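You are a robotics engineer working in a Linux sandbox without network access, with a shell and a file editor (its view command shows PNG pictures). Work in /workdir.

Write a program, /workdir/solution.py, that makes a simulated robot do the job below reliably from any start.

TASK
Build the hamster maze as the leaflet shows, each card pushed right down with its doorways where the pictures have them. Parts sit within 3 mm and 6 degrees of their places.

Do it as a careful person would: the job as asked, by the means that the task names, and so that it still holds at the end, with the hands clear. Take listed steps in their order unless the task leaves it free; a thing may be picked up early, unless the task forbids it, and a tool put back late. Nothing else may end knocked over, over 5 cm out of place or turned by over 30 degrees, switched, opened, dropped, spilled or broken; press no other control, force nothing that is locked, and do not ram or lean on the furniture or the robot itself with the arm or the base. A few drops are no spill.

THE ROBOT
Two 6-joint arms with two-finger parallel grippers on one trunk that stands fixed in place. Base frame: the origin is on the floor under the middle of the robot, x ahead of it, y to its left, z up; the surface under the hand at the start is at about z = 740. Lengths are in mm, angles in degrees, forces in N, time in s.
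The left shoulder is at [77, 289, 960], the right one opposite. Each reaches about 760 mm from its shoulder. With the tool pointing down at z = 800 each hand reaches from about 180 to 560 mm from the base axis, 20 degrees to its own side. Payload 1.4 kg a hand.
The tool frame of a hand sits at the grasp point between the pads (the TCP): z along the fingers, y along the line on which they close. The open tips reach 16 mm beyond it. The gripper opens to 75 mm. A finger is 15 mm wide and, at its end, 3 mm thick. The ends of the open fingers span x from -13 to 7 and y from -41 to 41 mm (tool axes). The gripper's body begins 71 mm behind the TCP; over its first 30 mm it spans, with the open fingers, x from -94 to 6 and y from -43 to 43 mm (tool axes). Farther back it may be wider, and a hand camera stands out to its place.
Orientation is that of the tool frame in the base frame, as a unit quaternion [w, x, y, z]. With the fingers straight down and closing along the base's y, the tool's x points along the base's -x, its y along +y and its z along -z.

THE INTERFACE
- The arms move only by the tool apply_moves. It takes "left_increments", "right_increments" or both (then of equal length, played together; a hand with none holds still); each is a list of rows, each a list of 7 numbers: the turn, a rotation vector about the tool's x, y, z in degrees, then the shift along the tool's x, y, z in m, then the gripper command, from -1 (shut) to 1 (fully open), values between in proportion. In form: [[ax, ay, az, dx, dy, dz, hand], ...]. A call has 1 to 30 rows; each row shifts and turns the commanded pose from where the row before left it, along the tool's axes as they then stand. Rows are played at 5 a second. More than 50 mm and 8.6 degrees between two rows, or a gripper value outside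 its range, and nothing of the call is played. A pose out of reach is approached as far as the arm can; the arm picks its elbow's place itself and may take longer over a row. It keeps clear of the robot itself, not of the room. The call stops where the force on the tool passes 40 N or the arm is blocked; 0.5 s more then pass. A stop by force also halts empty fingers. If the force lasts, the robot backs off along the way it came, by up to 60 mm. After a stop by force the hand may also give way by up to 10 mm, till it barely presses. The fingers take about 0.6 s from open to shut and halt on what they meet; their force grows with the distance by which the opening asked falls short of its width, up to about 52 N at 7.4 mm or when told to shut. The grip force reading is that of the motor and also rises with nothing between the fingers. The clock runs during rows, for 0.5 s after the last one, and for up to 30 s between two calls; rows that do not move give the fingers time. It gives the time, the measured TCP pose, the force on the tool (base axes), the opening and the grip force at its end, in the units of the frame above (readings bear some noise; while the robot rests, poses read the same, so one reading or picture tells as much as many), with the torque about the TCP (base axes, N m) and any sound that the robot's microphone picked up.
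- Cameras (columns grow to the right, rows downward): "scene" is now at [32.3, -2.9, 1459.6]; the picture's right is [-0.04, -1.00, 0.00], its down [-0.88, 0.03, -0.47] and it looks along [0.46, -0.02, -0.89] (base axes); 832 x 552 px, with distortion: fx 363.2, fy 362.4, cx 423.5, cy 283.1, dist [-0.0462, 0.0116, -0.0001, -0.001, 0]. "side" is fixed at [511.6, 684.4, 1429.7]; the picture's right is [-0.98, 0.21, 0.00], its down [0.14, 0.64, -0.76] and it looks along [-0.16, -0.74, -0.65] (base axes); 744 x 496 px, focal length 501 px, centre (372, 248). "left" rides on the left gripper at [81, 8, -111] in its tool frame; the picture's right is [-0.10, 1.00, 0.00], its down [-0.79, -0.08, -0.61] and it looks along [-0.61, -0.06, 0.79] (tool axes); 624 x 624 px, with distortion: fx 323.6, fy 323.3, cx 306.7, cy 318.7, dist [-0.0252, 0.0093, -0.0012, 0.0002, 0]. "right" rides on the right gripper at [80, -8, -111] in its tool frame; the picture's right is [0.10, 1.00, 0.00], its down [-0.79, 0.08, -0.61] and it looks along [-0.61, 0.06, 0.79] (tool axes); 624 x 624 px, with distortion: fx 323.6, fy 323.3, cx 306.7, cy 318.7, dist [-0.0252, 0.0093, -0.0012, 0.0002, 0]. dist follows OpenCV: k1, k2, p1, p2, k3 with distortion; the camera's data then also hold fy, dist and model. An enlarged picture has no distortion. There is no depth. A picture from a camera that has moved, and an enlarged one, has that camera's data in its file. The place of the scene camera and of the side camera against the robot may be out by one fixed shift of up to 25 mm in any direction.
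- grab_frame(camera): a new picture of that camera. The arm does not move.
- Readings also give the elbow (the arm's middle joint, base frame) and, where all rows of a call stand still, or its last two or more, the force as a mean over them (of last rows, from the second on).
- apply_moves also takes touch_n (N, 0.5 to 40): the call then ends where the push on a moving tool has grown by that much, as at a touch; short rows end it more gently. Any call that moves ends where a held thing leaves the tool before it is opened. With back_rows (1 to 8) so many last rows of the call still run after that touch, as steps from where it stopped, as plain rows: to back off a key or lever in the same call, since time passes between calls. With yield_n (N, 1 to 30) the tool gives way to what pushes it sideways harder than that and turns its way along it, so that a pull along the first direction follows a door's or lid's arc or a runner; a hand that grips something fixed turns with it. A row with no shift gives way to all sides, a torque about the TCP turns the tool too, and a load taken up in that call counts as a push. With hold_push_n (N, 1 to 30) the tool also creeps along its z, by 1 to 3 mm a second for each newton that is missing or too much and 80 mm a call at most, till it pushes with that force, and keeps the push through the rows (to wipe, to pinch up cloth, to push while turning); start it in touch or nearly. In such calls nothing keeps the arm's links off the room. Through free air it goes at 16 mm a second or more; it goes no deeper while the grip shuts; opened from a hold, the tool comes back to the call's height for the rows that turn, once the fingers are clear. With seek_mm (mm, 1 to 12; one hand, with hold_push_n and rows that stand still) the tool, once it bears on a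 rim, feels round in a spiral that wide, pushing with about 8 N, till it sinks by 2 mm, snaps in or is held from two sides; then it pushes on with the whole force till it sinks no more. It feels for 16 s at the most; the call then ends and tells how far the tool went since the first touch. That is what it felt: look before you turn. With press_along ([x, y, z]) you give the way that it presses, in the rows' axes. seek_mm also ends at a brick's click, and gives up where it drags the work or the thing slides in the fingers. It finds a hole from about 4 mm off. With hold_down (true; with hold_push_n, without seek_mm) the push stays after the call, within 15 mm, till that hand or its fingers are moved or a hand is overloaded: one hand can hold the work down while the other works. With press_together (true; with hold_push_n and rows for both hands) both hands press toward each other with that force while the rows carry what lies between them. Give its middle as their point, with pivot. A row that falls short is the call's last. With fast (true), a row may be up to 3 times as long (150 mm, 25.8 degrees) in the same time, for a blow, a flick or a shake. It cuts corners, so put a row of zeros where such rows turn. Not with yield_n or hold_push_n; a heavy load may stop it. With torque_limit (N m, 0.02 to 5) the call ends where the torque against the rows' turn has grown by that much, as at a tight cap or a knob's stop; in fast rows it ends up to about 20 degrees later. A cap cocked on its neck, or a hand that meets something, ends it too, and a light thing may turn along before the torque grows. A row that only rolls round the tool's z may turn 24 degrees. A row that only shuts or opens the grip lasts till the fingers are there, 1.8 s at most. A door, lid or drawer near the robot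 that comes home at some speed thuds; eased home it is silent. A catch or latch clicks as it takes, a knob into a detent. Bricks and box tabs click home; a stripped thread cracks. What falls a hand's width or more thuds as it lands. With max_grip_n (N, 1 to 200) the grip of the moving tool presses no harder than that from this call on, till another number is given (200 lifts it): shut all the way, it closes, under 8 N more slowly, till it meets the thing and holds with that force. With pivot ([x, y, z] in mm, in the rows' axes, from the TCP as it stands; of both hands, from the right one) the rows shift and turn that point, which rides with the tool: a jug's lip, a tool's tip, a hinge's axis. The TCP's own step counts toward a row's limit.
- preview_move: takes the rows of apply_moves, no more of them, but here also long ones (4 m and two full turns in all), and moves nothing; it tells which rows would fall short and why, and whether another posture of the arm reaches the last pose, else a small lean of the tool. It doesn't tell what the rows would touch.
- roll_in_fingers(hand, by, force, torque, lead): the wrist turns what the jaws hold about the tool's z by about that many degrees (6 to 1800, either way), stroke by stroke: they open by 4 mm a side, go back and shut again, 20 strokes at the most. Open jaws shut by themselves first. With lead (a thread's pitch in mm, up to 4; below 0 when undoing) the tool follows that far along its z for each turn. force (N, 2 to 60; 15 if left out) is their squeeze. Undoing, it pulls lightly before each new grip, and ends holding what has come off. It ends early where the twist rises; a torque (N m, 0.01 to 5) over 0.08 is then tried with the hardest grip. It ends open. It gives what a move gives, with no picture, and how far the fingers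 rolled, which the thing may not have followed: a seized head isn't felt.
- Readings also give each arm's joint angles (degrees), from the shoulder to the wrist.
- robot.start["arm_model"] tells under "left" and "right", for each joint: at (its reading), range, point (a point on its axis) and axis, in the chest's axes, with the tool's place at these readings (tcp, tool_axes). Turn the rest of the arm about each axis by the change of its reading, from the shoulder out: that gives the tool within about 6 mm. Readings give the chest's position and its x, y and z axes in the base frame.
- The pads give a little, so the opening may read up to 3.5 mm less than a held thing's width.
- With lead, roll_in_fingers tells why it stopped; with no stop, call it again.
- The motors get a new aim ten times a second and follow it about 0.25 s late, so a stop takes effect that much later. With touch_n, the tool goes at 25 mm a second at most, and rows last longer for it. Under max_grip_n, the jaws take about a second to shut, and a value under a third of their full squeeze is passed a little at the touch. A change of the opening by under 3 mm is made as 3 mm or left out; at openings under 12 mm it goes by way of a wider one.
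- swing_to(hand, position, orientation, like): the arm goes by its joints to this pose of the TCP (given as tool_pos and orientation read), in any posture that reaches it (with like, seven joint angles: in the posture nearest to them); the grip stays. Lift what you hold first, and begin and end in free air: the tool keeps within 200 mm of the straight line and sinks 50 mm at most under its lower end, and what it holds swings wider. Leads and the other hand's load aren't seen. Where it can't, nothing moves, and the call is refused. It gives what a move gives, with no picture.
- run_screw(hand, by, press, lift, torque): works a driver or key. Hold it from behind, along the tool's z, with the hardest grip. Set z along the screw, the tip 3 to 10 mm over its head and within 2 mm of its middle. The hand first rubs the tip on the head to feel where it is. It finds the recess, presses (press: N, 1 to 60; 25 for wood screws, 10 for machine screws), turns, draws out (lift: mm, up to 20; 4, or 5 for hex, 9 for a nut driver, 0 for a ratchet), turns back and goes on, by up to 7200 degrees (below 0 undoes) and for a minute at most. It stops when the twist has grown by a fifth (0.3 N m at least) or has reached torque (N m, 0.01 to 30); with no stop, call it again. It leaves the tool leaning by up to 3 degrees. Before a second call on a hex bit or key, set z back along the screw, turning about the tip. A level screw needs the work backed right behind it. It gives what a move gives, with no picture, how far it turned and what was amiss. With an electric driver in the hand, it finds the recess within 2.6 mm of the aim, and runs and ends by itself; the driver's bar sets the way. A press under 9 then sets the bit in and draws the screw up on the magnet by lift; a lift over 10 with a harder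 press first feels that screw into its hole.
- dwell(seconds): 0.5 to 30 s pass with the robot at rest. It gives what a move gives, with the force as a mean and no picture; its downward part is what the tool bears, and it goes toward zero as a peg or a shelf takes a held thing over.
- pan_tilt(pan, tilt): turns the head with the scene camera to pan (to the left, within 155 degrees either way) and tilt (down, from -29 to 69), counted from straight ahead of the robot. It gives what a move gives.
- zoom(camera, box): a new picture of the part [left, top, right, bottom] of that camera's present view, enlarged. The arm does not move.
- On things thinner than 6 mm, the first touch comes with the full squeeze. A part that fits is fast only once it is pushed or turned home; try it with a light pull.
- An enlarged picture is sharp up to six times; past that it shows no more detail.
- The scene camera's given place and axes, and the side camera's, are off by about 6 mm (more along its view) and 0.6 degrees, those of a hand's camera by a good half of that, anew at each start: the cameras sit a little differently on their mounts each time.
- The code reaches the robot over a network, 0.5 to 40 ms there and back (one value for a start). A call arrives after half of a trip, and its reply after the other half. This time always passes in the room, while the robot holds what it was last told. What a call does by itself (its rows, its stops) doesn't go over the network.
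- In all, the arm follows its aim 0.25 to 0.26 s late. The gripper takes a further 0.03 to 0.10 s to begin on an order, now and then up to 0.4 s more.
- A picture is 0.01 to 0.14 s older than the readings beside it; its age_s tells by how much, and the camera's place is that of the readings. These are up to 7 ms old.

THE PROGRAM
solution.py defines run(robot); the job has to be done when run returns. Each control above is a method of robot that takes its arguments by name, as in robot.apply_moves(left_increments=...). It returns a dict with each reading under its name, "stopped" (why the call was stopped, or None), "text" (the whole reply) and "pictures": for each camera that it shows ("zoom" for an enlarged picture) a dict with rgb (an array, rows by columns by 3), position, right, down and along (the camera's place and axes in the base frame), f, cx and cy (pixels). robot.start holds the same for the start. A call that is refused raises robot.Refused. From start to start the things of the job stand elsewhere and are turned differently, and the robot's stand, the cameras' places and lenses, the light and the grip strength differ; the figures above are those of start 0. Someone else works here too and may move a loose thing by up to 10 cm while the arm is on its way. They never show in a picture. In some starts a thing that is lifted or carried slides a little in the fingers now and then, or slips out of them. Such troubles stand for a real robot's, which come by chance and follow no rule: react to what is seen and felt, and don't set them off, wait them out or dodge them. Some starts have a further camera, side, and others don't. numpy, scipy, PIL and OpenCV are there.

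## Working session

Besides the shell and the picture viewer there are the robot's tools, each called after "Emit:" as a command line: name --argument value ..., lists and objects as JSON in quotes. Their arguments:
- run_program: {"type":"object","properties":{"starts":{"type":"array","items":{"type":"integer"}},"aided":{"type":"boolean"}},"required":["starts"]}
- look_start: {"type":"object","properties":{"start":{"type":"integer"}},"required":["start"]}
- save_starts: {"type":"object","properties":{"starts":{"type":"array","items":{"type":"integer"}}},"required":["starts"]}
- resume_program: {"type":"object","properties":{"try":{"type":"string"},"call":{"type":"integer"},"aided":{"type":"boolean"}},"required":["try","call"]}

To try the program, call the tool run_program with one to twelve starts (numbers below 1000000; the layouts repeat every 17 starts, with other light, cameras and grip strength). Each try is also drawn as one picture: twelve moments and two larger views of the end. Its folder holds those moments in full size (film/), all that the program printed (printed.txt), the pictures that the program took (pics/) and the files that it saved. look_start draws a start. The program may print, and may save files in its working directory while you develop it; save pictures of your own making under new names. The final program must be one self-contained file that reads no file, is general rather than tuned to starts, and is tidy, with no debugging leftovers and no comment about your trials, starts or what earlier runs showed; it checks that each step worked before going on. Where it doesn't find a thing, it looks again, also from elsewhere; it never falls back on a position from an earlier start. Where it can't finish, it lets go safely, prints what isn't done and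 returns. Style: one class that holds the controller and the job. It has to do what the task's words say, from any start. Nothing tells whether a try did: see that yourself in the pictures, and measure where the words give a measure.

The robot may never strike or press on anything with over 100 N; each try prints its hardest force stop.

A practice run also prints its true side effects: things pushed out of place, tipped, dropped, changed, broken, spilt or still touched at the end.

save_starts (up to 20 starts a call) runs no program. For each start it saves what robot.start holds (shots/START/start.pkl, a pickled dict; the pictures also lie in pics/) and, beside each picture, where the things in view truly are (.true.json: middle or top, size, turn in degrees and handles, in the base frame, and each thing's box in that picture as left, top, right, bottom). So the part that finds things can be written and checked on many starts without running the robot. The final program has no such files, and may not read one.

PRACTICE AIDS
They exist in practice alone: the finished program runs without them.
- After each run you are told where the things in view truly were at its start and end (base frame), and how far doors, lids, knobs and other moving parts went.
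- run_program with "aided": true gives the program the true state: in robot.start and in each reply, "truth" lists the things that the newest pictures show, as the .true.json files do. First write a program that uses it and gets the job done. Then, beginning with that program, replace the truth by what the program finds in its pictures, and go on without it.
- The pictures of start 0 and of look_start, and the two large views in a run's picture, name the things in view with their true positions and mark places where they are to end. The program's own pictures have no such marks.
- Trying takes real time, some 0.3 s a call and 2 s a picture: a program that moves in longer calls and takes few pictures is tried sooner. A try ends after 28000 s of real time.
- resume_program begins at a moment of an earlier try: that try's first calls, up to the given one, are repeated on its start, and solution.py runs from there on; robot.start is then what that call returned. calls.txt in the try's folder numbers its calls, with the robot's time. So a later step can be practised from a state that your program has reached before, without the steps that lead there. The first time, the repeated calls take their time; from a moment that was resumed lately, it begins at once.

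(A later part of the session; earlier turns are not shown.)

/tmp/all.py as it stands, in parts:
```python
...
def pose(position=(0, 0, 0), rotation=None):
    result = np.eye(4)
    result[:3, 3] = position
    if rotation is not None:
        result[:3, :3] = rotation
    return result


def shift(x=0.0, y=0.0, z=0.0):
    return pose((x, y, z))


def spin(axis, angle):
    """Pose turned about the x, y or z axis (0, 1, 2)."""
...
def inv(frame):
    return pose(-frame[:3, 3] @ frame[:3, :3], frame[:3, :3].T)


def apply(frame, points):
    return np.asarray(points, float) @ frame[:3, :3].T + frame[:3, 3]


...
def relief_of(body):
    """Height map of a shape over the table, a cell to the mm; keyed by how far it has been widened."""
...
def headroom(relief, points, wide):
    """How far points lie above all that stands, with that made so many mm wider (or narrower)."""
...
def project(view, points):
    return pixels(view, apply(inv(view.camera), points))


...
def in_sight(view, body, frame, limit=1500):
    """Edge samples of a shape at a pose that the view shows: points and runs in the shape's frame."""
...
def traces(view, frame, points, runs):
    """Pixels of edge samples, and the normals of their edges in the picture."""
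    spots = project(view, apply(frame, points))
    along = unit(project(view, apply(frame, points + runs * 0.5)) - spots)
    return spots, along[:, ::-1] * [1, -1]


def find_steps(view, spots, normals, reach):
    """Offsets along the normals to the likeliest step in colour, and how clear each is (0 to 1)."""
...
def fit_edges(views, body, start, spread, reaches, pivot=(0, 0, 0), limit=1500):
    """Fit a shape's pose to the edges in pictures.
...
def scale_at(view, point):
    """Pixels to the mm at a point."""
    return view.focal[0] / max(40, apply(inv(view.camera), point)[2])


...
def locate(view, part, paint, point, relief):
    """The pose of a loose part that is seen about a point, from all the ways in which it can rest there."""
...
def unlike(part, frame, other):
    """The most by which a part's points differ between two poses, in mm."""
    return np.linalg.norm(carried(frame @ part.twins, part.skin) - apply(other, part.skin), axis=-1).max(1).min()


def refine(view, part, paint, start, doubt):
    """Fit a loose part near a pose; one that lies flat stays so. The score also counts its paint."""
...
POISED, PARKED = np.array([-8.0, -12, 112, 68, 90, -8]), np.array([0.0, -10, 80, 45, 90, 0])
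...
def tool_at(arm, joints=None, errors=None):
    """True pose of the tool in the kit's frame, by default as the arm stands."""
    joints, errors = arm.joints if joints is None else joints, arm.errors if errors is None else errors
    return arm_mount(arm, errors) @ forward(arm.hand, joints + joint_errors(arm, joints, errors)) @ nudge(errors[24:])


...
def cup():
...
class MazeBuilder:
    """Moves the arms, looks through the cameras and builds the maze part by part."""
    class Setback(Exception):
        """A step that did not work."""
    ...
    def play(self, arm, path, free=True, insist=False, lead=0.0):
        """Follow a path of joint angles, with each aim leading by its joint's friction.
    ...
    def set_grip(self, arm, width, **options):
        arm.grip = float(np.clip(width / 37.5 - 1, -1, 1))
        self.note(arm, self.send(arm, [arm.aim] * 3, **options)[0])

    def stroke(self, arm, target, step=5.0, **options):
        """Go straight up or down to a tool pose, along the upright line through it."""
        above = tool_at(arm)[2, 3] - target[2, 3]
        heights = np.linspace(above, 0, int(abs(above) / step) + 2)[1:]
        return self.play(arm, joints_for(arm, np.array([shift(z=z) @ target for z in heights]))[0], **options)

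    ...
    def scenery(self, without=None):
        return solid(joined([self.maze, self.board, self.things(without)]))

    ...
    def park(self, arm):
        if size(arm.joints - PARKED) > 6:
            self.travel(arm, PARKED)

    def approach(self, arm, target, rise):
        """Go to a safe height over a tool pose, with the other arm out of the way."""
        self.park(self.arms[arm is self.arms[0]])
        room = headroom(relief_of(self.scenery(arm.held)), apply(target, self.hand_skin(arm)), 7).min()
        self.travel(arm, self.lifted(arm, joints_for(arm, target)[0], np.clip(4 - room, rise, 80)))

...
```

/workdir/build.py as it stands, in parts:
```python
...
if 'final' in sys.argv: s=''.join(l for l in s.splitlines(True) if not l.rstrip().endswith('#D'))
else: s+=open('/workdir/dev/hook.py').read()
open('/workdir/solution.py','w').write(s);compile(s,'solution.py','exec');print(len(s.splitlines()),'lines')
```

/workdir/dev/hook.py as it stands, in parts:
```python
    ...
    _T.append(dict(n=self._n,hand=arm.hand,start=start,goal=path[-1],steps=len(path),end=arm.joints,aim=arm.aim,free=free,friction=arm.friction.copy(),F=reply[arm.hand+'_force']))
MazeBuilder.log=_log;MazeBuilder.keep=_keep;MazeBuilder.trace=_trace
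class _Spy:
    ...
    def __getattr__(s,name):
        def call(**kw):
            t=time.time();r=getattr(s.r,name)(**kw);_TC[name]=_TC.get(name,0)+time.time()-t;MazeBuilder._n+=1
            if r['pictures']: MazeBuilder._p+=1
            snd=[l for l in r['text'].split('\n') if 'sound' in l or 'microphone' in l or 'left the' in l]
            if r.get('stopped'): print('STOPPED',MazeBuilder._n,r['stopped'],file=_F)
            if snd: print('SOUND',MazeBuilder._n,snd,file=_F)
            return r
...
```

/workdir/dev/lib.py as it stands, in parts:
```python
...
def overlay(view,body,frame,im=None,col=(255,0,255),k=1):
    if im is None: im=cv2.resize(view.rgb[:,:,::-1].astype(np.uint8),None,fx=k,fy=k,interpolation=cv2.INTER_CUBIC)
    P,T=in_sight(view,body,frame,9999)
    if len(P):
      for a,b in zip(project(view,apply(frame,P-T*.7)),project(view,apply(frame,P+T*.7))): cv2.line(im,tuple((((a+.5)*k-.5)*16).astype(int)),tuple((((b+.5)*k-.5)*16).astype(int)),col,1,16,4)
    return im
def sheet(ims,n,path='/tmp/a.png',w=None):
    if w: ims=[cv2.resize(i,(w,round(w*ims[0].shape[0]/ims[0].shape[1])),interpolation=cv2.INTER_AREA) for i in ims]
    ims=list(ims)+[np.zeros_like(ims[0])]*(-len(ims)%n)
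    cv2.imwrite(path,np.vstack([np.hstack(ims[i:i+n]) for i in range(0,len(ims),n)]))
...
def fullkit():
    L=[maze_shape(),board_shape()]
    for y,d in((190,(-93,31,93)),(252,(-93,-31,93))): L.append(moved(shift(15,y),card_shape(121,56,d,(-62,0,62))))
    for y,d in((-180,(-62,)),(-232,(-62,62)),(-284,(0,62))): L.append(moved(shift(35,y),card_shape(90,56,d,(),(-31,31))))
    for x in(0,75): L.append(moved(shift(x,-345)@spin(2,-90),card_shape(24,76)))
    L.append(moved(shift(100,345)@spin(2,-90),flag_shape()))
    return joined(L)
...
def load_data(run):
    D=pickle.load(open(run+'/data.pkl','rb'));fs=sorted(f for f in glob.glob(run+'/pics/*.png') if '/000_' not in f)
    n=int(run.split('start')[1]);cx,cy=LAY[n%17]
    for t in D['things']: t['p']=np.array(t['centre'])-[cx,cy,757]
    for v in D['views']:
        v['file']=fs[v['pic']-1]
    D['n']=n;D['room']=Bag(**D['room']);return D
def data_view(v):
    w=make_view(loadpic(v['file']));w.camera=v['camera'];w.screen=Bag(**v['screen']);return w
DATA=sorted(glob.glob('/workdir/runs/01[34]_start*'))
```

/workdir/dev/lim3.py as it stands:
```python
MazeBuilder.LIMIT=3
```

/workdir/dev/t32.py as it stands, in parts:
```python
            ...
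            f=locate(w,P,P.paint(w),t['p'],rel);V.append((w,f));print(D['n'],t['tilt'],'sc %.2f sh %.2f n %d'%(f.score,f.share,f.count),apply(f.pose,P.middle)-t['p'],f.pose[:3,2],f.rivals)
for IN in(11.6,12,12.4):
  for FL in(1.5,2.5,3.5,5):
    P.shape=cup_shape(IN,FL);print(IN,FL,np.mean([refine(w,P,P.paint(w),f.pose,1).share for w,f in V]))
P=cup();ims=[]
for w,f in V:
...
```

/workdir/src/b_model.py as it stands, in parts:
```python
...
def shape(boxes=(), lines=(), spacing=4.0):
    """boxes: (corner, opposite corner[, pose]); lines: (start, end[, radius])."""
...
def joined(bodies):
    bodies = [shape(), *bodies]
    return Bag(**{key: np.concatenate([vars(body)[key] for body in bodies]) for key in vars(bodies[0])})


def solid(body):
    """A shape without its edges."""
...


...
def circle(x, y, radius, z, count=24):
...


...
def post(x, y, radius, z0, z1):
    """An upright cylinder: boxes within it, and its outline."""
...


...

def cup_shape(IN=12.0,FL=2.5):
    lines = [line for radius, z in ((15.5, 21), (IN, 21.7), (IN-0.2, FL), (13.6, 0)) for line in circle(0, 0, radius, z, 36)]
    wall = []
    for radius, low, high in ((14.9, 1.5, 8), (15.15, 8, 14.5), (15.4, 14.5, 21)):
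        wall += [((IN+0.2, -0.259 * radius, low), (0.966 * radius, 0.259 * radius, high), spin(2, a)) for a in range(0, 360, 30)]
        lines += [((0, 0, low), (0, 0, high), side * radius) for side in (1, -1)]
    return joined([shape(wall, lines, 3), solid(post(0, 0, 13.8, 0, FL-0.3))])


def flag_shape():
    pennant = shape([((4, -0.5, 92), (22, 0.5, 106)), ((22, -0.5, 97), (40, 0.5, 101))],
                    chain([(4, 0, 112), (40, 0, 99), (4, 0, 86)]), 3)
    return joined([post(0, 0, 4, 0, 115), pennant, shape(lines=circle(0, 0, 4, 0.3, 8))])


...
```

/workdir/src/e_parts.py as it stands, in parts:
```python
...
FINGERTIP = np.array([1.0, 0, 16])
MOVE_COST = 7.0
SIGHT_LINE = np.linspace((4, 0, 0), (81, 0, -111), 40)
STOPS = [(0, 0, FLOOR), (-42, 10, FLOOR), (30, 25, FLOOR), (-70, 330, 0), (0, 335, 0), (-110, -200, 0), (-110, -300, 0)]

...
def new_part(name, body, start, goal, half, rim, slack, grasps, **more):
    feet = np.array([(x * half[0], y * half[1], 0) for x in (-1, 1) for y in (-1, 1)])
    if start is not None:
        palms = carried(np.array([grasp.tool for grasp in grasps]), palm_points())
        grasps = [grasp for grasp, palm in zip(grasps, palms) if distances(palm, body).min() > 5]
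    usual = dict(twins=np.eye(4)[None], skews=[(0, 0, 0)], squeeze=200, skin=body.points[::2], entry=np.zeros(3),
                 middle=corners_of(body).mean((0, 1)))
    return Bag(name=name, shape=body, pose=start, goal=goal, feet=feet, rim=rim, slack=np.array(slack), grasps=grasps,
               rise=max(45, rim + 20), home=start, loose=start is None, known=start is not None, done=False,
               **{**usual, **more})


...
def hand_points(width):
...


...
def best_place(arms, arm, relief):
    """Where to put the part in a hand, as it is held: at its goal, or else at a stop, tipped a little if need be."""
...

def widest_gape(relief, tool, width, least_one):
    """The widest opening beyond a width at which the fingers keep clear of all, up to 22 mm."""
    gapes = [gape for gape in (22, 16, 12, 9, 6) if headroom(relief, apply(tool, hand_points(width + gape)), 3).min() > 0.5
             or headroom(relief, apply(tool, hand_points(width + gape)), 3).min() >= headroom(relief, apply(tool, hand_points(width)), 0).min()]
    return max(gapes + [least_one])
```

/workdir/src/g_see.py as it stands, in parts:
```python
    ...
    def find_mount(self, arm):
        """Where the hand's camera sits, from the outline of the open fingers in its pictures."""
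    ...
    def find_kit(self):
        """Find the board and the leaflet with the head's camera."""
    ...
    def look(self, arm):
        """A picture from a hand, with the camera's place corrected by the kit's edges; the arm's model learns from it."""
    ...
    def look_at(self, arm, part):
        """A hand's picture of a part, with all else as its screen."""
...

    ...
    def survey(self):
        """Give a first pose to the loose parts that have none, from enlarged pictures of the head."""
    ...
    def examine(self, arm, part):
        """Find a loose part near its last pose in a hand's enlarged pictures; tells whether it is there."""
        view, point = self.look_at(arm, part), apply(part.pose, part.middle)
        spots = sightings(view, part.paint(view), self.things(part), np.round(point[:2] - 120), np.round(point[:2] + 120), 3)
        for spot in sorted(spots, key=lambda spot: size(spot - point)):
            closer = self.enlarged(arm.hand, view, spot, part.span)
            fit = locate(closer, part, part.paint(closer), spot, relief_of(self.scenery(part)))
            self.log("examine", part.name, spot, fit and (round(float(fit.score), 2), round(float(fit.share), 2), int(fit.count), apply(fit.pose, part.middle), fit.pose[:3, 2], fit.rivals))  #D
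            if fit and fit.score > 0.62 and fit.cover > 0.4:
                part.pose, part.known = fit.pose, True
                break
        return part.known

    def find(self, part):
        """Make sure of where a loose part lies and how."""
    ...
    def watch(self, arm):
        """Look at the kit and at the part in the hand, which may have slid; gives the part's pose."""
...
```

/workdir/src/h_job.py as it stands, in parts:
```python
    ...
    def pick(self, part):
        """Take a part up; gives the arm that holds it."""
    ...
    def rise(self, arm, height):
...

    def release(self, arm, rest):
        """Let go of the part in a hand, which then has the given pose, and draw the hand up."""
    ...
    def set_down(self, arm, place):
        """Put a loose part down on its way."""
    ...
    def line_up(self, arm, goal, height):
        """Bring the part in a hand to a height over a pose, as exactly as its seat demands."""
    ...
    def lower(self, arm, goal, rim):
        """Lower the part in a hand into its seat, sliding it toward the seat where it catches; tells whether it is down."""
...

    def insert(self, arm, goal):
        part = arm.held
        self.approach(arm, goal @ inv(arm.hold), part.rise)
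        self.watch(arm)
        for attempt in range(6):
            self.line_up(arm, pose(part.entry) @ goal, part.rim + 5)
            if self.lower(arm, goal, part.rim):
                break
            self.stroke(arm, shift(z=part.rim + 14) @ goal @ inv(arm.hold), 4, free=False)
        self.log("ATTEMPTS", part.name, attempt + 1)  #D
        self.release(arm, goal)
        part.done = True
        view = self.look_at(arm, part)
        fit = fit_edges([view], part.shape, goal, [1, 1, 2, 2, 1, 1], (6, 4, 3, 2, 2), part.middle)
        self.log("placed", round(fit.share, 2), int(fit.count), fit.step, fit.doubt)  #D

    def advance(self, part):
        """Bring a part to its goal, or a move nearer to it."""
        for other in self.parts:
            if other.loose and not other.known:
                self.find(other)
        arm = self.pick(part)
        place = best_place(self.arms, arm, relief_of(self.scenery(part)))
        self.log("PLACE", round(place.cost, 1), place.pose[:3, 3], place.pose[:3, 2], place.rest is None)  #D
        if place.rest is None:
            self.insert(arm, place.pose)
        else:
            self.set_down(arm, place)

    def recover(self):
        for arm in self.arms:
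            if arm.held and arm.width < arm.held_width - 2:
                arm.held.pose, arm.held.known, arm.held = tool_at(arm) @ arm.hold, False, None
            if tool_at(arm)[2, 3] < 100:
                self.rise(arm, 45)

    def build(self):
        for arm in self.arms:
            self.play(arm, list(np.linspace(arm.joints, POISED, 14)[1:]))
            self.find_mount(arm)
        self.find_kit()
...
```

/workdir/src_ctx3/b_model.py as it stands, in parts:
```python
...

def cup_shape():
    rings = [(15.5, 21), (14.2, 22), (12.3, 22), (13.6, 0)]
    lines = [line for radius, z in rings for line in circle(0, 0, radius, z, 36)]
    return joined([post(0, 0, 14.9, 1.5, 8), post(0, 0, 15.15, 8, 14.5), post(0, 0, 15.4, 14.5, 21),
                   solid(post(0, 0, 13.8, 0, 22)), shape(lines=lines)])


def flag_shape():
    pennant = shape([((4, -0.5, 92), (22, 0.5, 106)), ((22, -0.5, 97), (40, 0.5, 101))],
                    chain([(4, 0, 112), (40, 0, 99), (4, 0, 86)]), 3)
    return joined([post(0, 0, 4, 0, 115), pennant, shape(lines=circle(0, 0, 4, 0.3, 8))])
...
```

```bash
cd /workdir && python3 - <<'E'
import re
s=open('src/b_model.py').read()
a=s.index('def cup_shape');b=s.index('def flag_shape')
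s=s[:a]+'''def cup_shape(RINGS=((15.6, 21.2), (14.15, 22), (12.5, 21.2), (12, 3), (13.5, 0))):
    lines = [line for radius, z in RINGS for line in circle(0, 0, radius, z, 36)]
    wall = []
    for radius, low, high in ((14.95, 1.2, 8), (15.15, 8, 14.5), (15.4, 14.5, 21)):
        wall += [((12.9, -0.259 * radius, low), (0.966 * radius, 0.259 * radius, high), spin(2, a)) for a in range(0, 360, 30)]
        lines += [((0, 0, low), (0, 0, high), side * radius) for side in (1, -1)]
    return joined([shape(wall, lines, 3), solid(post(0, 0, 13.8, 0, 2.5))])


'''+s[b:]
open('src/b_model.py','w').write(s)
t=open('dev/t32.py').read()
a=t.index('for IN in');b=t.index('P=cup();ims')
t=t[:a]+t[b:]
open('dev/t32.py','w').write(t)
E
cat dev/t21.py | head -20; time python3 dev/t32.py
```

```text
exec(open('/workdir/dev/lib.py').read())
H,C=hurdle_shape(),cup_shape()
def true_poses(t):
    cup='cup' in t['name'];c=shift(z=-11 if cup else -9);out=[]
    if t['tilt'] in(0,180): out=[spin(2,t['yaw'])@spin(0,t['tilt'])]
    elif t['tilt']==46: out=[spin(2,t['yaw'])@spin(1,s*46) for s in(1,-1)]
    elif cup: out=[spin(2,a)@spin(0,88) for a in range(0,360,15)]
    else: out=[spin(2,t['yaw'])@spin(0,s*90) for s in(1,-1)]
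    return [pose(t['p'])@o@c for o in out]
if __name__=='__main__':
  ims=[]
  for n,i in((22,0),(24,1),(29,1),(27,0),(24,0),(24,2),(29,2),(22,2)):
    D=load_data([r for r in DATA if r.endswith('t%d'%n)][0]);t=D['things'][i];B=C if 'cup' in t['name'] else H
    vs=[data_view(v) for v in D['views'] if v.get('thing')==i and v['kind'] in('handzoom',)]
    f=max((fit_edges(vs,B,T,[2,2,2,3,3,5],[25,15,10,6,4,3],(0,0,9)) for T in true_poses(t)),key=lambda f:f.share)
    print(n,f.share,f.step)
    im=overlay(vs[0],B,f.pose,k=1,col=(0,255,0));c=project(vs[0],apply(f.pose,[0,0,9])).astype(int);c=np.clip(c,200,424);ims.append(im[c[1]-200:c[1]+200,c[0]-200:c[0]+200])
  sheet(ims,4)
20 0 sc 1.01 sh 0.81 n 106 [0.2  1.15 0.01] [-0. -0.  1.] [(0.75, 45), (0.71, 180)]
22 0 sc 1.07 sh 0.88 n 118 [-0.22  0.53  0.  ] [-0. -0.  1.] [(0.63, 180), (0.55, 88)]
23 88 sc 0.76 sh 0.53 n 69 [-1.66  0.38  0.14] [-1.    0.03  0.03] [(0.59, 88), (0.58, 88)]
24 88 sc 0.66 sh 0.47 n 38 [-0.67  0.12  0.14] [0.05 1.   0.03] [(0.49, 88), (0.43, 88)]
26 0 sc 0.99 sh 0.79 n 107 [0.21 0.21 0.  ] [-0. -0.  1.] [(0.66, 49), (0.64, 180)]
27 0 sc 0.97 sh 0.86 n 106 [0.17 0.11 0.  ] [-0. -0.  1.] [(0.47, 88), (0.47, 180)]
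28 88 sc 0.73 sh 0.56 n 74 [-1.04  1.28  0.14] [-1.    0.06  0.04] [(0.7, 88), (0.6, 88)]
29 88 sc 0.70 sh 0.55 n 45 [0.49 1.61 0.14] [0.03 1.   0.03] [(0.56, 88), (0.56, 140)]
33 0 sc 0.89 sh 0.86 n 114 [-0.17  0.57 -0.01] [-0.  0.  1.] [(0.52, 180), (0.36, 140)]
real	0m8.287s
user	0m8.296s
sys	0m0.164s
```

View /tmp/a.png

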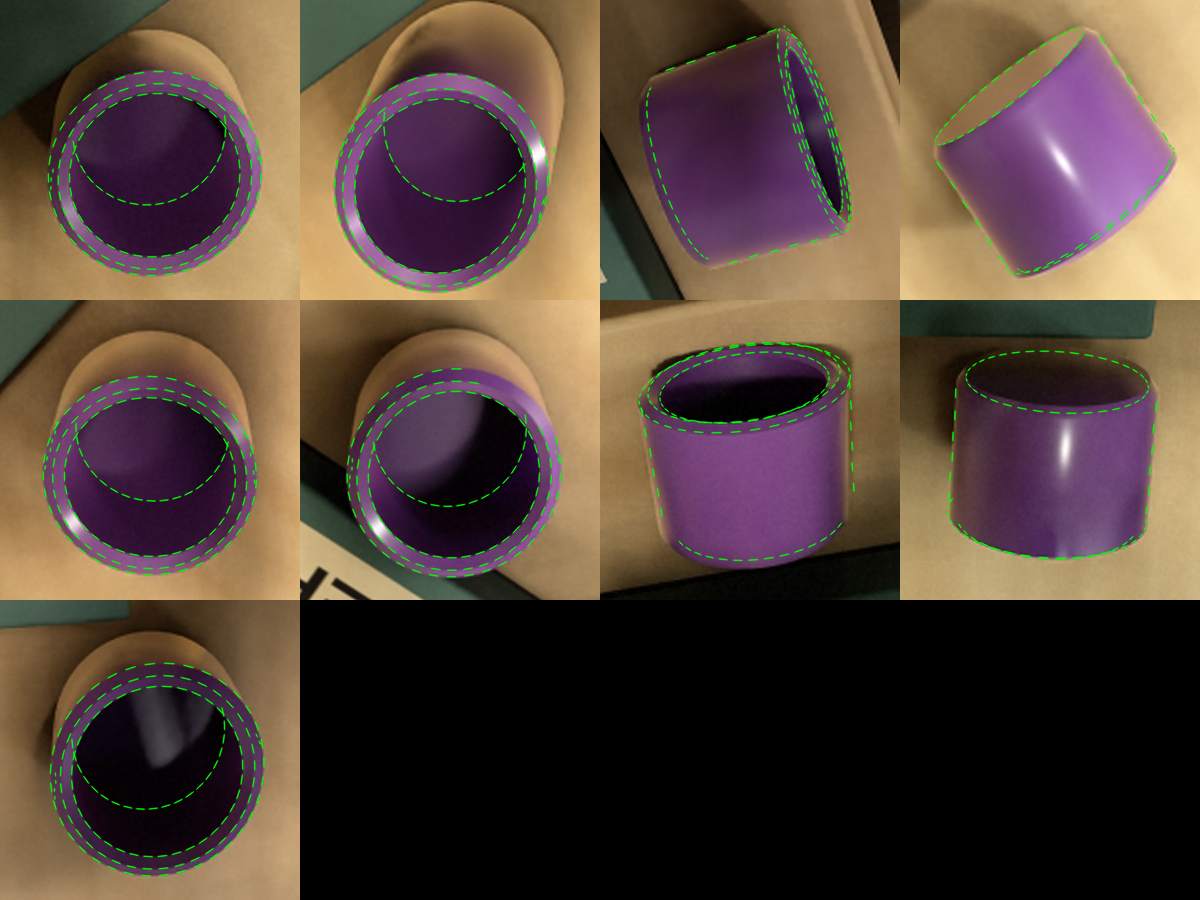

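```bash
cd /workdir && cat > dev/t34.py <<'E'
import sys;A=sys.argv[1:];sys.argv=sys.argv[:1]
__name__='x';exec(open('/workdir/dev/t21.py').read())
KIT=fullkit();V=[]
def shrink(w,k):
    if k>=1: return w
    n=round(w.rgb.shape[0]*k);k=n/w.rgb.shape[0];w.rgb=cv2.resize(w.rgb,(n,n),interpolation=cv2.INTER_AREA);w.smooth=cv2.GaussianBlur(w.rgb,(0,0),.8);w.focal=w.focal*k;w.centre=(w.centre+.5)*k-.5;return w
P=cup()
for run in DATA:
    D=load_data(run);scen=joined([KIT,D['room']]);rel=relief_of(scen)
    for v in D['views']:
        if v['kind']=='handzoom' and 'cup' in D['things'][v['thing']]['name']:
            t=D['things'][v['thing']];w=data_view(v);w.screen=joined([w.screen,solid(scen)]);w=shrink(w,3.3/scale_at(w,t['p']))
            V.append((w,t,rel,D['n']))
for R in (((15.6, 21.2), (14.15, 22), (12.5, 21.2), (14.95,1.2),(13.5, 0)),((15.6, 21.2), (12.5, 21.2), (14.95,1.2),(13.5, 0)),((15.6, 21.2), (14.15, 22),(12.5, 21.2),(12,3), (14.95,1.2),(13.5, 0))):
  P.shape=cup_shape(R);print(R);ims=[]
  for w,t,rel,n in V:
    f=locate(w,P,P.paint(w),t['p'],rel);print(n,t['tilt'],'sc %.2f sh %.2f n %d'%(f.score,f.share,f.count),apply(f.pose,P.middle)-t['p'],f.pose[:3,2],f.rivals)
    k=2;im=overlay(w,P.shape,f.pose,k=k,col=(0,255,0));c=(project(w,apply(f.pose,P.middle))*k).astype(int);im=np.pad(im,((150,150),(150,150),(0,0)));ims.append(im[c[1]:c[1]+300,c[0]:c[0]+300])
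sheet(ims[:8],4)
E
python3 dev/t34.py
```

```text
((15.6, 21.2), (14.15, 22), (12.5, 21.2), (14.95, 1.2), (13.5, 0))
20 0 sc 1.08 sh 0.87 n 113 [0.17 1.11 0.01] [-0. -0.  1.] [(0.76, 180), (0.73, 44)]
22 0 sc 1.08 sh 0.90 n 123 [-0.26  0.49  0.01] [-0. -0.  1.] [(0.55, 180), (0.55, 45)]
23 88 sc 0.71 sh 0.48 n 71 [-1.66  0.37  0.14] [-1.    0.02  0.03] [(0.6, 88), (0.53, 88)]
24 88 sc 0.61 sh 0.40 n 40 [-1.06  0.17  0.14] [0.05 1.   0.03] [(0.51, 88), (0.42, 88)]
26 0 sc 1.03 sh 0.84 n 114 [0.18 0.19 0.01] [-0.  0.  1.] [(0.71, 180), (0.68, 49)]
27 0 sc 1.01 sh 0.91 n 101 [0.17 0.09 0.01] [-0. -0.  1.] [(0.66, 180), (0.45, 42)]
28 88 sc 0.69 sh 0.51 n 78 [-1.04  1.28  0.14] [-1.    0.07  0.04] [(0.57, 143), (0.56, 88)]
29 88 sc 0.63 sh 0.45 n 48 [0.45 0.65 0.14] [0.02 1.   0.04] [(0.52, 88), (0.5, 141)]
33 0 sc 0.95 sh 0.93 n 120 [-0.17  0.6  -0.01] [-0. -0.  1.] [(0.47, 180), (0.33, 88)]
((15.6, 21.2), (12.5, 21.2), (14.95, 1.2), (13.5, 0))
20 0 sc 1.11 sh 0.93 n 86 [0.12 1.04 0.01] [ 0. -0.  1.] [(0.76, 180), (0.53, 140)]
22 0 sc 1.09 sh 0.93 n 95 [-0.3   0.46  0.01] [-0.  0.  1.] [(0.59, 34), (0.55, 180)]
23 88 sc 0.61 sh 0.40 n 45 [-2.2   0.36  0.14] [-1.    0.03  0.03] [(0.6, 88), (0.52, 88)]
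24 88 sc 0.69 sh 0.50 n 42 [-0.69  0.12  0.14] [0.05 1.   0.03] [(0.53, 88), (0.4, 88)]
26 0 sc 1.09 sh 0.92 n 92 [0.16 0.19 0.01] [-0.  0.  1.] [(0.78, 50), (0.71, 180)]
27 0 sc 0.95 sh 0.89 n 70 [0.13 0.06 0.  ] [-0. -0.  1.] [(0.66, 180), (0.44, 88)]
28 88 sc 0.73 sh 0.56 n 65 [-0.67  0.69  0.14] [-0.99  0.09  0.03] [(0.59, 88), (0.55, 88)]
29 88 sc 0.69 sh 0.53 n 48 [0.45 0.66 0.14] [0.02 1.   0.04] [(0.49, 140), (0.48, 39)]
33 0 sc 0.93 sh 0.95 n 91 [-0.17  0.6  -0.01] [ 0. -0.  1.] [(0.47, 180), (0.4, 42)]
((15.6, 21.2), (14.15, 22), (12.5, 21.2), (12, 3), (14.95, 1.2), (13.5, 0))
20 0 sc 1.02 sh 0.81 n 120 [0.17 1.11 0.01] [ 0. -0.  1.] [(0.76, 180), (0.56, 88)]
22 0 sc 1.07 sh 0.88 n 135 [-0.24  0.51  0.01] [-0. -0.  1.] [(0.55, 180), (0.51, 88)]
23 88 sc 0.71 sh 0.48 n 71 [-1.66  0.37  0.14] [-1.    0.02  0.03] [(0.6, 88), (0.53, 88)]
24 88 sc 0.61 sh 0.40 n 40 [-1.06  0.17  0.14] [0.05 1.   0.03] [(0.51, 88), (0.42, 88)]
26 0 sc 1.02 sh 0.82 n 126 [0.18 0.19 0.01] [-0.  0.  1.] [(0.71, 180), (0.6, 49)]
27 0 sc 0.98 sh 0.87 n 113 [0.16 0.09 0.01] [-0. -0.  1.] [(0.66, 180), (0.43, 42)]
28 88 sc 0.69 sh 0.51 n 78 [-1.04  1.28  0.14] [-1.    0.07  0.04] [(0.57, 143), (0.56, 88)]
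29 88 sc 0.63 sh 0.45 n 48 [0.45 0.65 0.14] [0.02 1.   0.04] [(0.52, 88), (0.5, 141)]
33 0 sc 0.91 sh 0.88 n 131 [-0.17  0.59 -0.01] [-0.  0.  1.] [(0.47, 180), (0.33, 88)]
```

```bash
cd /workdir && cat > dev/t35.py <<'E'
exec(open('/workdir/dev/t34.py').read().split('for R in')[0])
P.shape=cup_shape(((15.6, 21.2), (14.15, 22), (12.5, 21.2), (14.95,1.2),(13.5, 0)));ims=[]
for w,t,rel,n in V:
    if t['tilt']==0: continue
    f=locate(w,P,P.paint(w),t['p'],rel)
    k=4;im=cv2.resize(w.rgb[:,:,::-1].astype(np.uint8),None,fx=k,fy=k,interpolation=cv2.INTER_CUBIC)
    p,u=in_sight(w,P.shape,f.pose);s,nn=traces(w,f.pose,p,u);o,c=find_steps(w,s,nn,4)
    for a,b,cc in zip(s,s+nn*o[:,None],c):
        a=((a+.5)*k).astype(int);b=((b+.5)*k).astype(int);cv2.circle(im,tuple(map(int,a)),2,(0,255,0) if cc>.3 else (0,0,255),-1);cv2.line(im,tuple(map(int,a)),tuple(map(int,b)),(255,255,0),1)
    c=(project(w,apply(f.pose,P.middle))*k).astype(int);im=np.pad(im,((300,300),(300,300),(0,0)));ims.append(im[c[1]:c[1]+600,c[0]:c[0]+600])
sheet(ims,2)
E
python3 dev/t35.py
```

```text
(no output)
```

View /tmp/a.png

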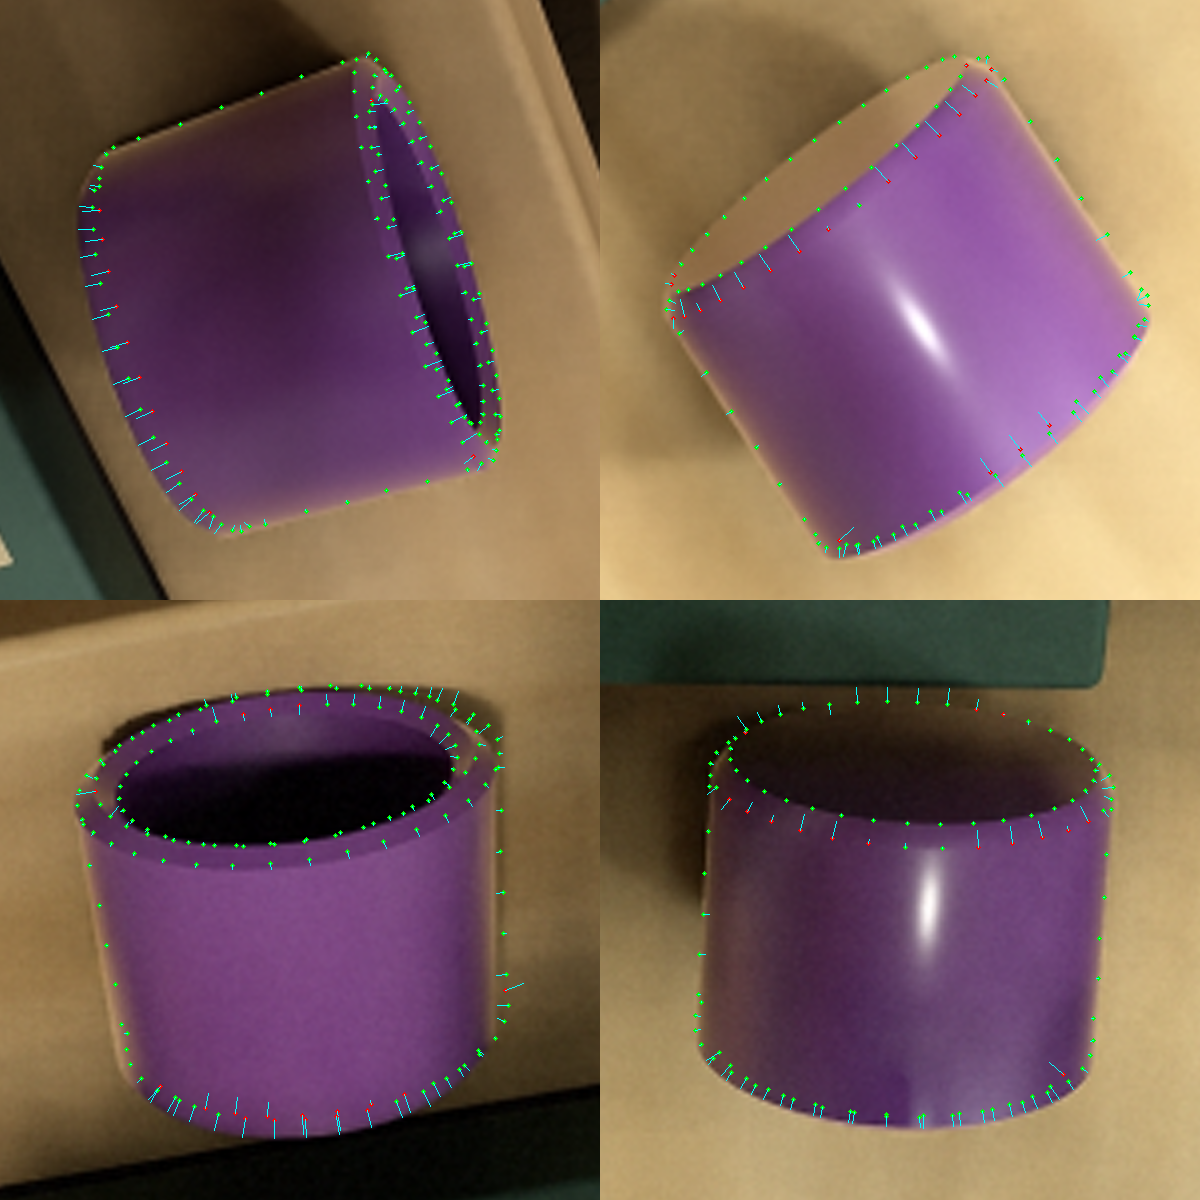

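```bash
cd /workdir && grep -h -o '"name": "[^"]*cup[^}]*' shots/0/pics/*scene*.true.json | head -2; cat > dev/t36.py <<'E'
exec(open('/workdir/dev/t34.py').read().split('for R in')[0])
P.shape=cup_shape(((15.6, 21.2), (14.15, 22), (12.5, 21.2), (14.95,1.2),(13.5, 0)))
F=[locate(w,P,P.paint(w),t['p'],rel).pose for w,t,rel,n in V];PA=[P.paint(w) for w,*_ in V]
def mk(q):
    r1,z1,r2,z2,r3,z3,r4,z4,ra,rb=q
    lines = [line for radius, z in ((r1,z1),(r2,z2),(r3,z3),(r4,z4)) for line in circle(0, 0, radius, z, 36)]
    wall = []
    for k,(low, high) in enumerate(((z3, 8), (8, 14.5), (14.5, z1))):
        radius=ra+(rb-ra)*k/2
        wall += [((r2+.3, -0.259 * radius, low), (0.966 * radius, 0.259 * radius, high), spin(2, a)) for a in range(0, 360, 30)]
        lines += [((0, 0, low), (0, 0, high), side * radius) for side in (1, -1)]
    return joined([shape(wall, lines, 3), solid(post(0, 0, 14.3, z4, 2.5))])
def ev(q):
    P.shape=mk(q);return np.array([refine(v[0],P,pa,f,1.5).share for v,pa,f in zip(V,PA,F)])
q=np.array([15.6,21.6,12.5,21.6,14.95,.6,13.5,-.3,14.95,15.4]);best=ev(q);print(best)
for d in(.4,.4,.2):
  for i in range(10):
    for s in(1,-1):
        p=q.copy();p[i]+=s*d;e=ev(p)
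        if e.mean()>best.mean(): q,best=p,e;break
  print(q,best,best.mean())
E
time python3 dev/t36.py
```

```text
"name": "purple treat cup", "centre": [517.0, 13.0, 768.0], "size": [31.0, 31.0, 22.0], "yaw": -5.0, "tilt": 0, "foot_top_z": [757.0, 779.0], "box": [404, 229, 417, 242]
[0.93 0.88 0.39 0.63 0.91 0.89 0.48 0.68 0.89]
[15.6  22.   12.5  21.6  14.55  0.2  13.9  -0.3  14.95 15.8 ] [0.97 0.98 0.64 0.58 0.99 0.97 0.73 0.58 0.99] 0.8257986828421247
[15.6  22.   12.5  21.6  14.55  0.2  13.9  -0.3  14.95 15.8 ] [0.97 0.98 0.64 0.58 0.99 0.97 0.73 0.58 0.99] 0.8257986828421247
[15.6  22.   12.5  21.6  14.35  0.2  13.9  -0.3  14.95 15.8 ] [0.99 1.   0.66 0.58 1.   0.96 0.76 0.55 0.99] 0.8323084460821903
real	0m12.811s
user	0m12.827s
sys	0m0.184s
```

```bash
cd /workdir && python3 - <<'E'
s=open('src/b_model.py').read()
a=s.index('def cup_shape');b=s.index('def flag_shape')
s=s[:a]+'''def cup_shape():
    lines = [line for radius, z in ((15.6, 22), (12.5, 21.7), (14.1, -0.1)) for line in circle(0, 0, radius, z, 36)]
    wall = []
    for radius, low, high in ((14.95, 0.8, 8), (15.3, 8, 14.5), (15.6, 14.5, 22)):
        wall += [((12.8, -0.259 * radius, low), (0.966 * radius, 0.259 * radius, high), spin(2, a)) for a in range(0, 360, 30)]
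        lines += [((0, 0, low), (0, 0, high), side * radius) for side in (1, -1)]
    return joined([shape(wall, lines, 3), solid(post(0, 0, 14.1, 0, 2.5))])


'''+s[b:]
open('src/b_model.py','w').write(s)
E
python3 dev/t32.py
```

```text
20 0 sc 1.11 sh 0.96 n 75 [0.04 0.86 0.  ] [-0. -0.  1.] [(0.8, 45), (0.69, 180)]
22 0 sc 1.10 sh 0.96 n 87 [-0.57  0.23  0.  ] [0. 0. 1.] [(0.76, 180), (0.61, 47)]
23 88 sc 0.81 sh 0.61 n 56 [-0.81  0.45  0.14] [-1.    0.02  0.04] [(0.62, 88), (0.51, 88)]
24 88 sc 0.89 sh 0.74 n 47 [-0.55  0.15  0.14] [0.06 1.   0.04] [(0.52, 88), (0.42, 88)]
26 0 sc 1.12 sh 0.97 n 79 [-0.06  0.02 -0.  ] [0. 0. 1.] [(0.75, 50), (0.73, 180)]
27 0 sc 0.96 sh 0.91 n 65 [-0.05 -0.09  0.  ] [-0. -0.  1.] [(0.74, 180), (0.45, 88)]
28 88 sc 0.68 sh 0.51 n 51 [-0.33  1.24  0.14] [-1.    0.05  0.04] [(0.54, 88), (0.53, 138)]
29 88 sc 0.74 sh 0.61 n 41 [0.59 0.51 0.14] [0.03 1.   0.04] [(0.55, 137), (0.46, 88)]
33 0 sc 0.94 sh 0.97 n 74 [-0.08  0.36 -0.01] [-0.  0.  1.] [(0.63, 40), (0.61, 41)]
```

```bash
cd /workdir && python3 - <<'E'
s=open('src/e_parts.py').read()
a=s.index('def widest_gape')
s=s[:a]+'''def widest_gape(relief, tool, width, least_one):
    """The widest opening beyond a width at which the fingers keep clear of all, up to 22 mm."""
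    def room(gape, wide):
        return headroom(relief, apply(tool, hand_points(width + gape)), wide).min()

    return max([least_one] + [gape for gape in (6, 9, 12, 16, 22) if room(gape, 3) >= min(0.5, room(0, 0))])
'''
s=s.replace("known=start is not None, done=False,","known=start is not None, done=False,\n               patience=PATIENCE,")
s=s.replace("MOVE_COST = 7.0\n","MOVE_COST = 7.0\nPATIENCE = 14\n")
open('src/e_parts.py','w').write(s)

s=open('src/g_see.py').read()
s=s.replace("fit.score > 0.62 and","fit.score > 0.6 and")
open('src/g_see.py','w').write(s)

s=open('src/h_job.py').read()
a=s.index('    def insert(')
s=s[:a]+'''    def insert(self, arm, goal):
        part = arm.held
        self.approach(arm, goal @ inv(arm.hold), part.rise)
        self.watch(arm)
        for attempt in range(6):
            self.line_up(arm, pose(part.entry) @ goal, part.rim + 5)
            if self.lower(arm, goal, part.rim):
                break
            self.stroke(arm, shift(z=part.rim + 14) @ goal @ inv(arm.hold), 4, free=False)
        self.log("ATTEMPTS", part.name, attempt + 1)  #D
        self.release(arm, goal)
        self.check(arm, part)

    def check(self, arm, part):
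        """Look at a part that has been let go in its seat."""
        if part.loose:
            part.known = False
            self.set_grip(arm, arm.width + 20)
            part.done = self.examine(arm, part) and unlike(part, part.pose, part.goal) < 4
            self.log("placed", part.done, unlike(part, part.pose, part.goal))  #D
        else:
            part.done = True
            view = self.look_at(arm, part)
            fit = fit_edges([view], part.shape, part.goal, [1, 1, 2, 2, 1, 1], (6, 4, 3, 2, 2), part.middle)
            self.log("placed", round(fit.share, 2), int(fit.count), fit.step, fit.doubt)  #D

    def advance(self, part):
        """Bring a part to its goal, or a move nearer to it."""
        if not part.known:
            self.find(part)
        arm = self.pick(part)
        place = best_place(self.arms, arm, relief_of(self.scenery(part)))
        self.log("PLACE", round(place.cost, 1), place.pose[:3, 3], place.pose[:3, 2], place.rest is None)  #D
        if place.rest is None:
            self.insert(arm, place.pose)
        else:
            self.set_down(arm, place)

    def recover(self):
        for arm in self.arms:
            if arm.held and arm.width < arm.held_width - 2:
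                arm.held.pose, arm.held.known, arm.held = tool_at(arm) @ arm.hold, False, None
            if tool_at(arm)[2, 3] < 100:
                self.rise(arm, 45)

    def do_step(self, parts):
        """Work on the parts of one of the leaflet's steps, each in turn, until all are in place."""
        while not all(part.done for part in parts):
            part = max((part for part in parts if not part.done), key=lambda part: part.patience > PATIENCE - 6 or part.patience / PATIENCE)
            if part.patience <= 0:
                raise self.Setback("the " + part.name + " will not go to its place")
            part.patience -= 1
            try:
                self.advance(part)
            except self.Setback as setback:
                self.log("SETBACK", setback)  #D
                self.setback()  #D
                part.patience -= 1
                self.recover()

    def build(self):
        for arm in self.arms:
            self.play(arm, list(np.linspace(arm.joints, POISED, 14)[1:]))
            self.find_mount(arm)
        self.find_kit()
        for arm in self.arms:
            self.look(arm)
        self.survey()
        for parts in ([self.parts[:3]] + [[part] for part in self.parts[3:]])[:self.LIMIT]:
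            self.do_step(parts)
        for arm in self.arms:
            self.park(arm)
'''
open('src/h_job.py','w').write(s)

s=open('dev/hook.py').read()
s=s.replace("MazeBuilder.log=_log;","""MazeBuilder.MAXSET=3;MazeBuilder.MAXT=1500;_S=[]
def _setback(self):
    _S.append(1)
    if len(_S)>=self.MAXSET: raise RuntimeError('too many setbacks')
MazeBuilder.setback=_setback;MazeBuilder.log=_log;""")
s=s.replace("            t=time.time();r=getattr","            if time.time()-_t0>MazeBuilder.MAXT: raise RuntimeError('too long')\n            t=time.time();r=getattr")
open('dev/hook.py','w').write(s)
E
echo "MazeBuilder.LIMIT=1" > dev/lim3.py; python3 dev/mk.py dev/lim3.py
```

```text
1610 lines
```

Emit:
run_program --starts '[0,1]'

```text
start 0: the program ran to its end; ended at 189 s after 94 calls; force stops 0; side effects: none; picture: runs/016_start0/film.png
truly, at the start (base frame, mm): striped hurdle middle [537.0, 96.0, 746.0], turned 92.0 degrees; striped hurdle middle [277.0, 370.0, 749.0], turned 44.0 degrees; purple treat cup middle [517.0, 13.0, 768.0], turned -5.0 degrees; blue maze card middle [388.0, 150.0, 785.0], turned 0.0 degrees; yellow maze card middle [388.0, 212.0, 785.0], turned 0.0 degrees; pink maze card middle [408.0, -272.0, 785.0], turned 0.0 degrees; white maze card middle [408.0, -324.0, 785.0], turned 0.0 degrees; orange maze card middle [408.0, -220.0, 785.0], turned 0.0 degrees; green start gate middle [448.0, -385.0, 795.0], turned -90.0 degrees; red goal gate middle [373.0, -385.0, 795.0], turned -90.0 degrees; black maze flag middle [473.0, 287.0, 814.0], turned -90.0 degrees; maze base middle [373.0, -40.0, 788.0], turned -90.0 degrees; hamster maze kit board middle [373.0, -40.0, 758.0], turned -90.0 degrees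; hamster maze leaflet middle [672.0, 28.0, 873.0], turned -86.0 degrees
truly, at the end (base frame, mm): striped hurdle middle [537.0, 96.0, 746.0], turned 92.0 degrees; striped hurdle middle [277.0, 370.0, 749.0], turned 44.0 degrees; purple treat cup middle [436.0, -134.0, 774.0], turned -152.0 degrees; blue maze card middle [388.0, 150.0, 785.0], turned 0.0 degrees; yellow maze card middle [388.0, 212.0, 785.0], turned 0.0 degrees; pink maze card middle [408.0, -272.0, 785.0], turned 0.0 degrees; white maze card middle [408.0, -324.0, 785.0], turned 0.0 degrees; orange maze card middle [408.0, -220.0, 785.0], turned 0.0 degrees; green start gate middle [448.0, -385.0, 795.0], turned -90.0 degrees; red goal gate middle [373.0, -385.0, 795.0], turned -90.0 degrees; black maze flag middle [473.0, 287.0, 814.0], turned -90.0 degrees; maze base middle [373.0, -40.0, 788.0], turned -90.0 degrees; hamster maze kit board middle [373.0, -40.0, 758.0], turned -90.0 degrees
Traceback (most recent call last):
  File "solution.py", line 1557, in do_step
    self.advance(part)
    ~~~~~~~~~~~~^^^^^^
  File "solution.py", line 1534, in advance
    arm = self.pick(part)
  File "solution.py", line 1410, in pick
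    self.follow(arm, part)
    ~~~~~~~~~~~^^^^^^^^^^^
  File "solution.py", line 1353, in follow
    raise self.Setback("the " + part.name + " is not where it was")
<run_path>.MazeBuilder.Setback: the right hurdle is not where it was

During handling of the above exception, another exception occurred:

Traceback (most recent call last):
  File "solution.py", line 1608, in run
    try: _run(_Spy(robot))
         ~~~~^^^^^^^^^^^^^
  File "solution.py", line 1579, in run
    MazeBuilder(robot).build()
    ~~~~~~~~~~~~~~~~~~~~~~~~^^
  File "solution.py", line 1573, in build
    self.do_step(parts)
    ~~~~~~~~~~~~^^^^^^^
  File "solution.py", line 1560, in do_step
    self.setback()  #D
    ~~~~~~~~~~~~^^
  File "solution.py", line 1592, in _setback
    if len(_S)>=self.MAXSET: raise RuntimeError('too many setbacks')
                             ^^^^^^^^^^^^^^^^^^^^^^^^^^^^^^^^^^^^^^^
RuntimeError: too many setbacks
real 206 cpu 52 {'apply_moves': 115, 'grab_frame': 22, 'pan_tilt': 1, 'dwell': 1, 'zoom': 16}

start 1: the program ran to its end; ended at 347 s after 198 calls; force stops 4, the hardest at 49 N; side effects: none; picture: runs/016_start1/film.png
truly, at the start (base frame, mm): striped hurdle middle [361.0, 447.0, 766.0], turned -127.0 degrees; striped hurdle middle [499.0, 442.0, 766.0], turned 37.0 degrees; purple treat cup middle [424.0, 406.0, 768.0], turned 125.0 degrees; blue maze card middle [388.0, 250.0, 785.0], turned 0.0 degrees; yellow maze card middle [388.0, 312.0, 785.0], turned 0.0 degrees; pink maze card middle [408.0, -172.0, 785.0], turned 0.0 degrees; white maze card middle [408.0, -224.0, 785.0], turned 0.0 degrees; orange maze card middle [408.0, -120.0, 785.0], turned 0.0 degrees; green start gate middle [448.0, -285.0, 795.0],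 turned -90.0 degrees; red goal gate middle [373.0, -285.0, 795.0], turned -90.0 degrees; black maze flag middle [473.0, 386.0, 814.0], turned -90.0 degrees; maze base middle [373.0, 60.0, 788.0], turned -90.0 degrees; hamster maze kit board middle [373.0, 60.0, 758.0], turned -90.0 degrees
truly, at the end (base frame, mm): striped hurdle middle [361.0, 447.0, 766.0], turned -127.0 degrees; striped hurdle middle [499.0, 442.0, 766.0], turned 37.0 degrees; purple treat cup middle [433.0, -35.0, 775.0], turned 105.0 degrees; blue maze card middle [388.0, 250.0, 785.0], turned 0.0 degrees; yellow maze card middle [388.0, 312.0, 785.0], turned 0.0 degrees; pink maze card middle [408.0, -172.0, 785.0], turned 0.0 degrees; white maze card middle [408.0, -224.0, 785.0], turned 0.0 degrees; orange maze card middle [408.0, -120.0, 785.0], turned 0.0 degrees; green start gate middle [448.0, -285.0, 795.0], turned -90.0 degrees; red goal gate middle [373.0, -285.0, 795.0], turned -90.0 degrees; black maze flag middle [473.0, 387.0, 814.0], turned -90.0 degrees; maze base middle [373.0, 59.0, 790.0], turned -91.0 degrees; hamster maze kit board middle [373.0, 60.0, 758.0], turned -90.0 degrees
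Traceback (most recent call last):
  File "solution.py", line 1557, in do_step
    self.advance(part)
    ~~~~~~~~~~~~^^^^^^
  File "solution.py", line 1534, in advance
    arm = self.pick(part)
  File "solution.py", line 1408, in pick
    self.follow(arm, part)
    ~~~~~~~~~~~^^^^^^^^^^^
  File "solution.py", line 1353, in follow
    raise self.Setback("the " + part.name + " is not where it was")
<run_path>.MazeBuilder.Setback: the right hurdle is not where it was

During handling of the above exception, another exception occurred:

Traceback (most recent call last):
  File "solution.py", line 1608, in run
    try: _run(_Spy(robot))
         ~~~~^^^^^^^^^^^^^
  File "solution.py", line 1579, in run
    MazeBuilder(robot).build()
    ~~~~~~~~~~~~~~~~~~~~~~~~^^
  File "solution.py", line 1573, in build
    self.do_step(parts)
    ~~~~~~~~~~~~^^^^^^^
  File "solution.py", line 1560, in do_step
    self.setback()  #D
    ~~~~~~~~~~~~^^
  File "solution.py", line 1592, in _setback
    if len(_S)>=self.MAXSET: raise RuntimeError('too many setbacks')
                             ^^^^^^^^^^^^^^^^^^^^^^^^^^^^^^^^^^^^^^^
RuntimeError: too many setbacks
real 539 cpu 99 {'apply_moves': 343, 'grab_frame': 43, 'pan_tilt': 1, 'dwell': 1, 'zoom': 49, 'swing_to': 6}
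```

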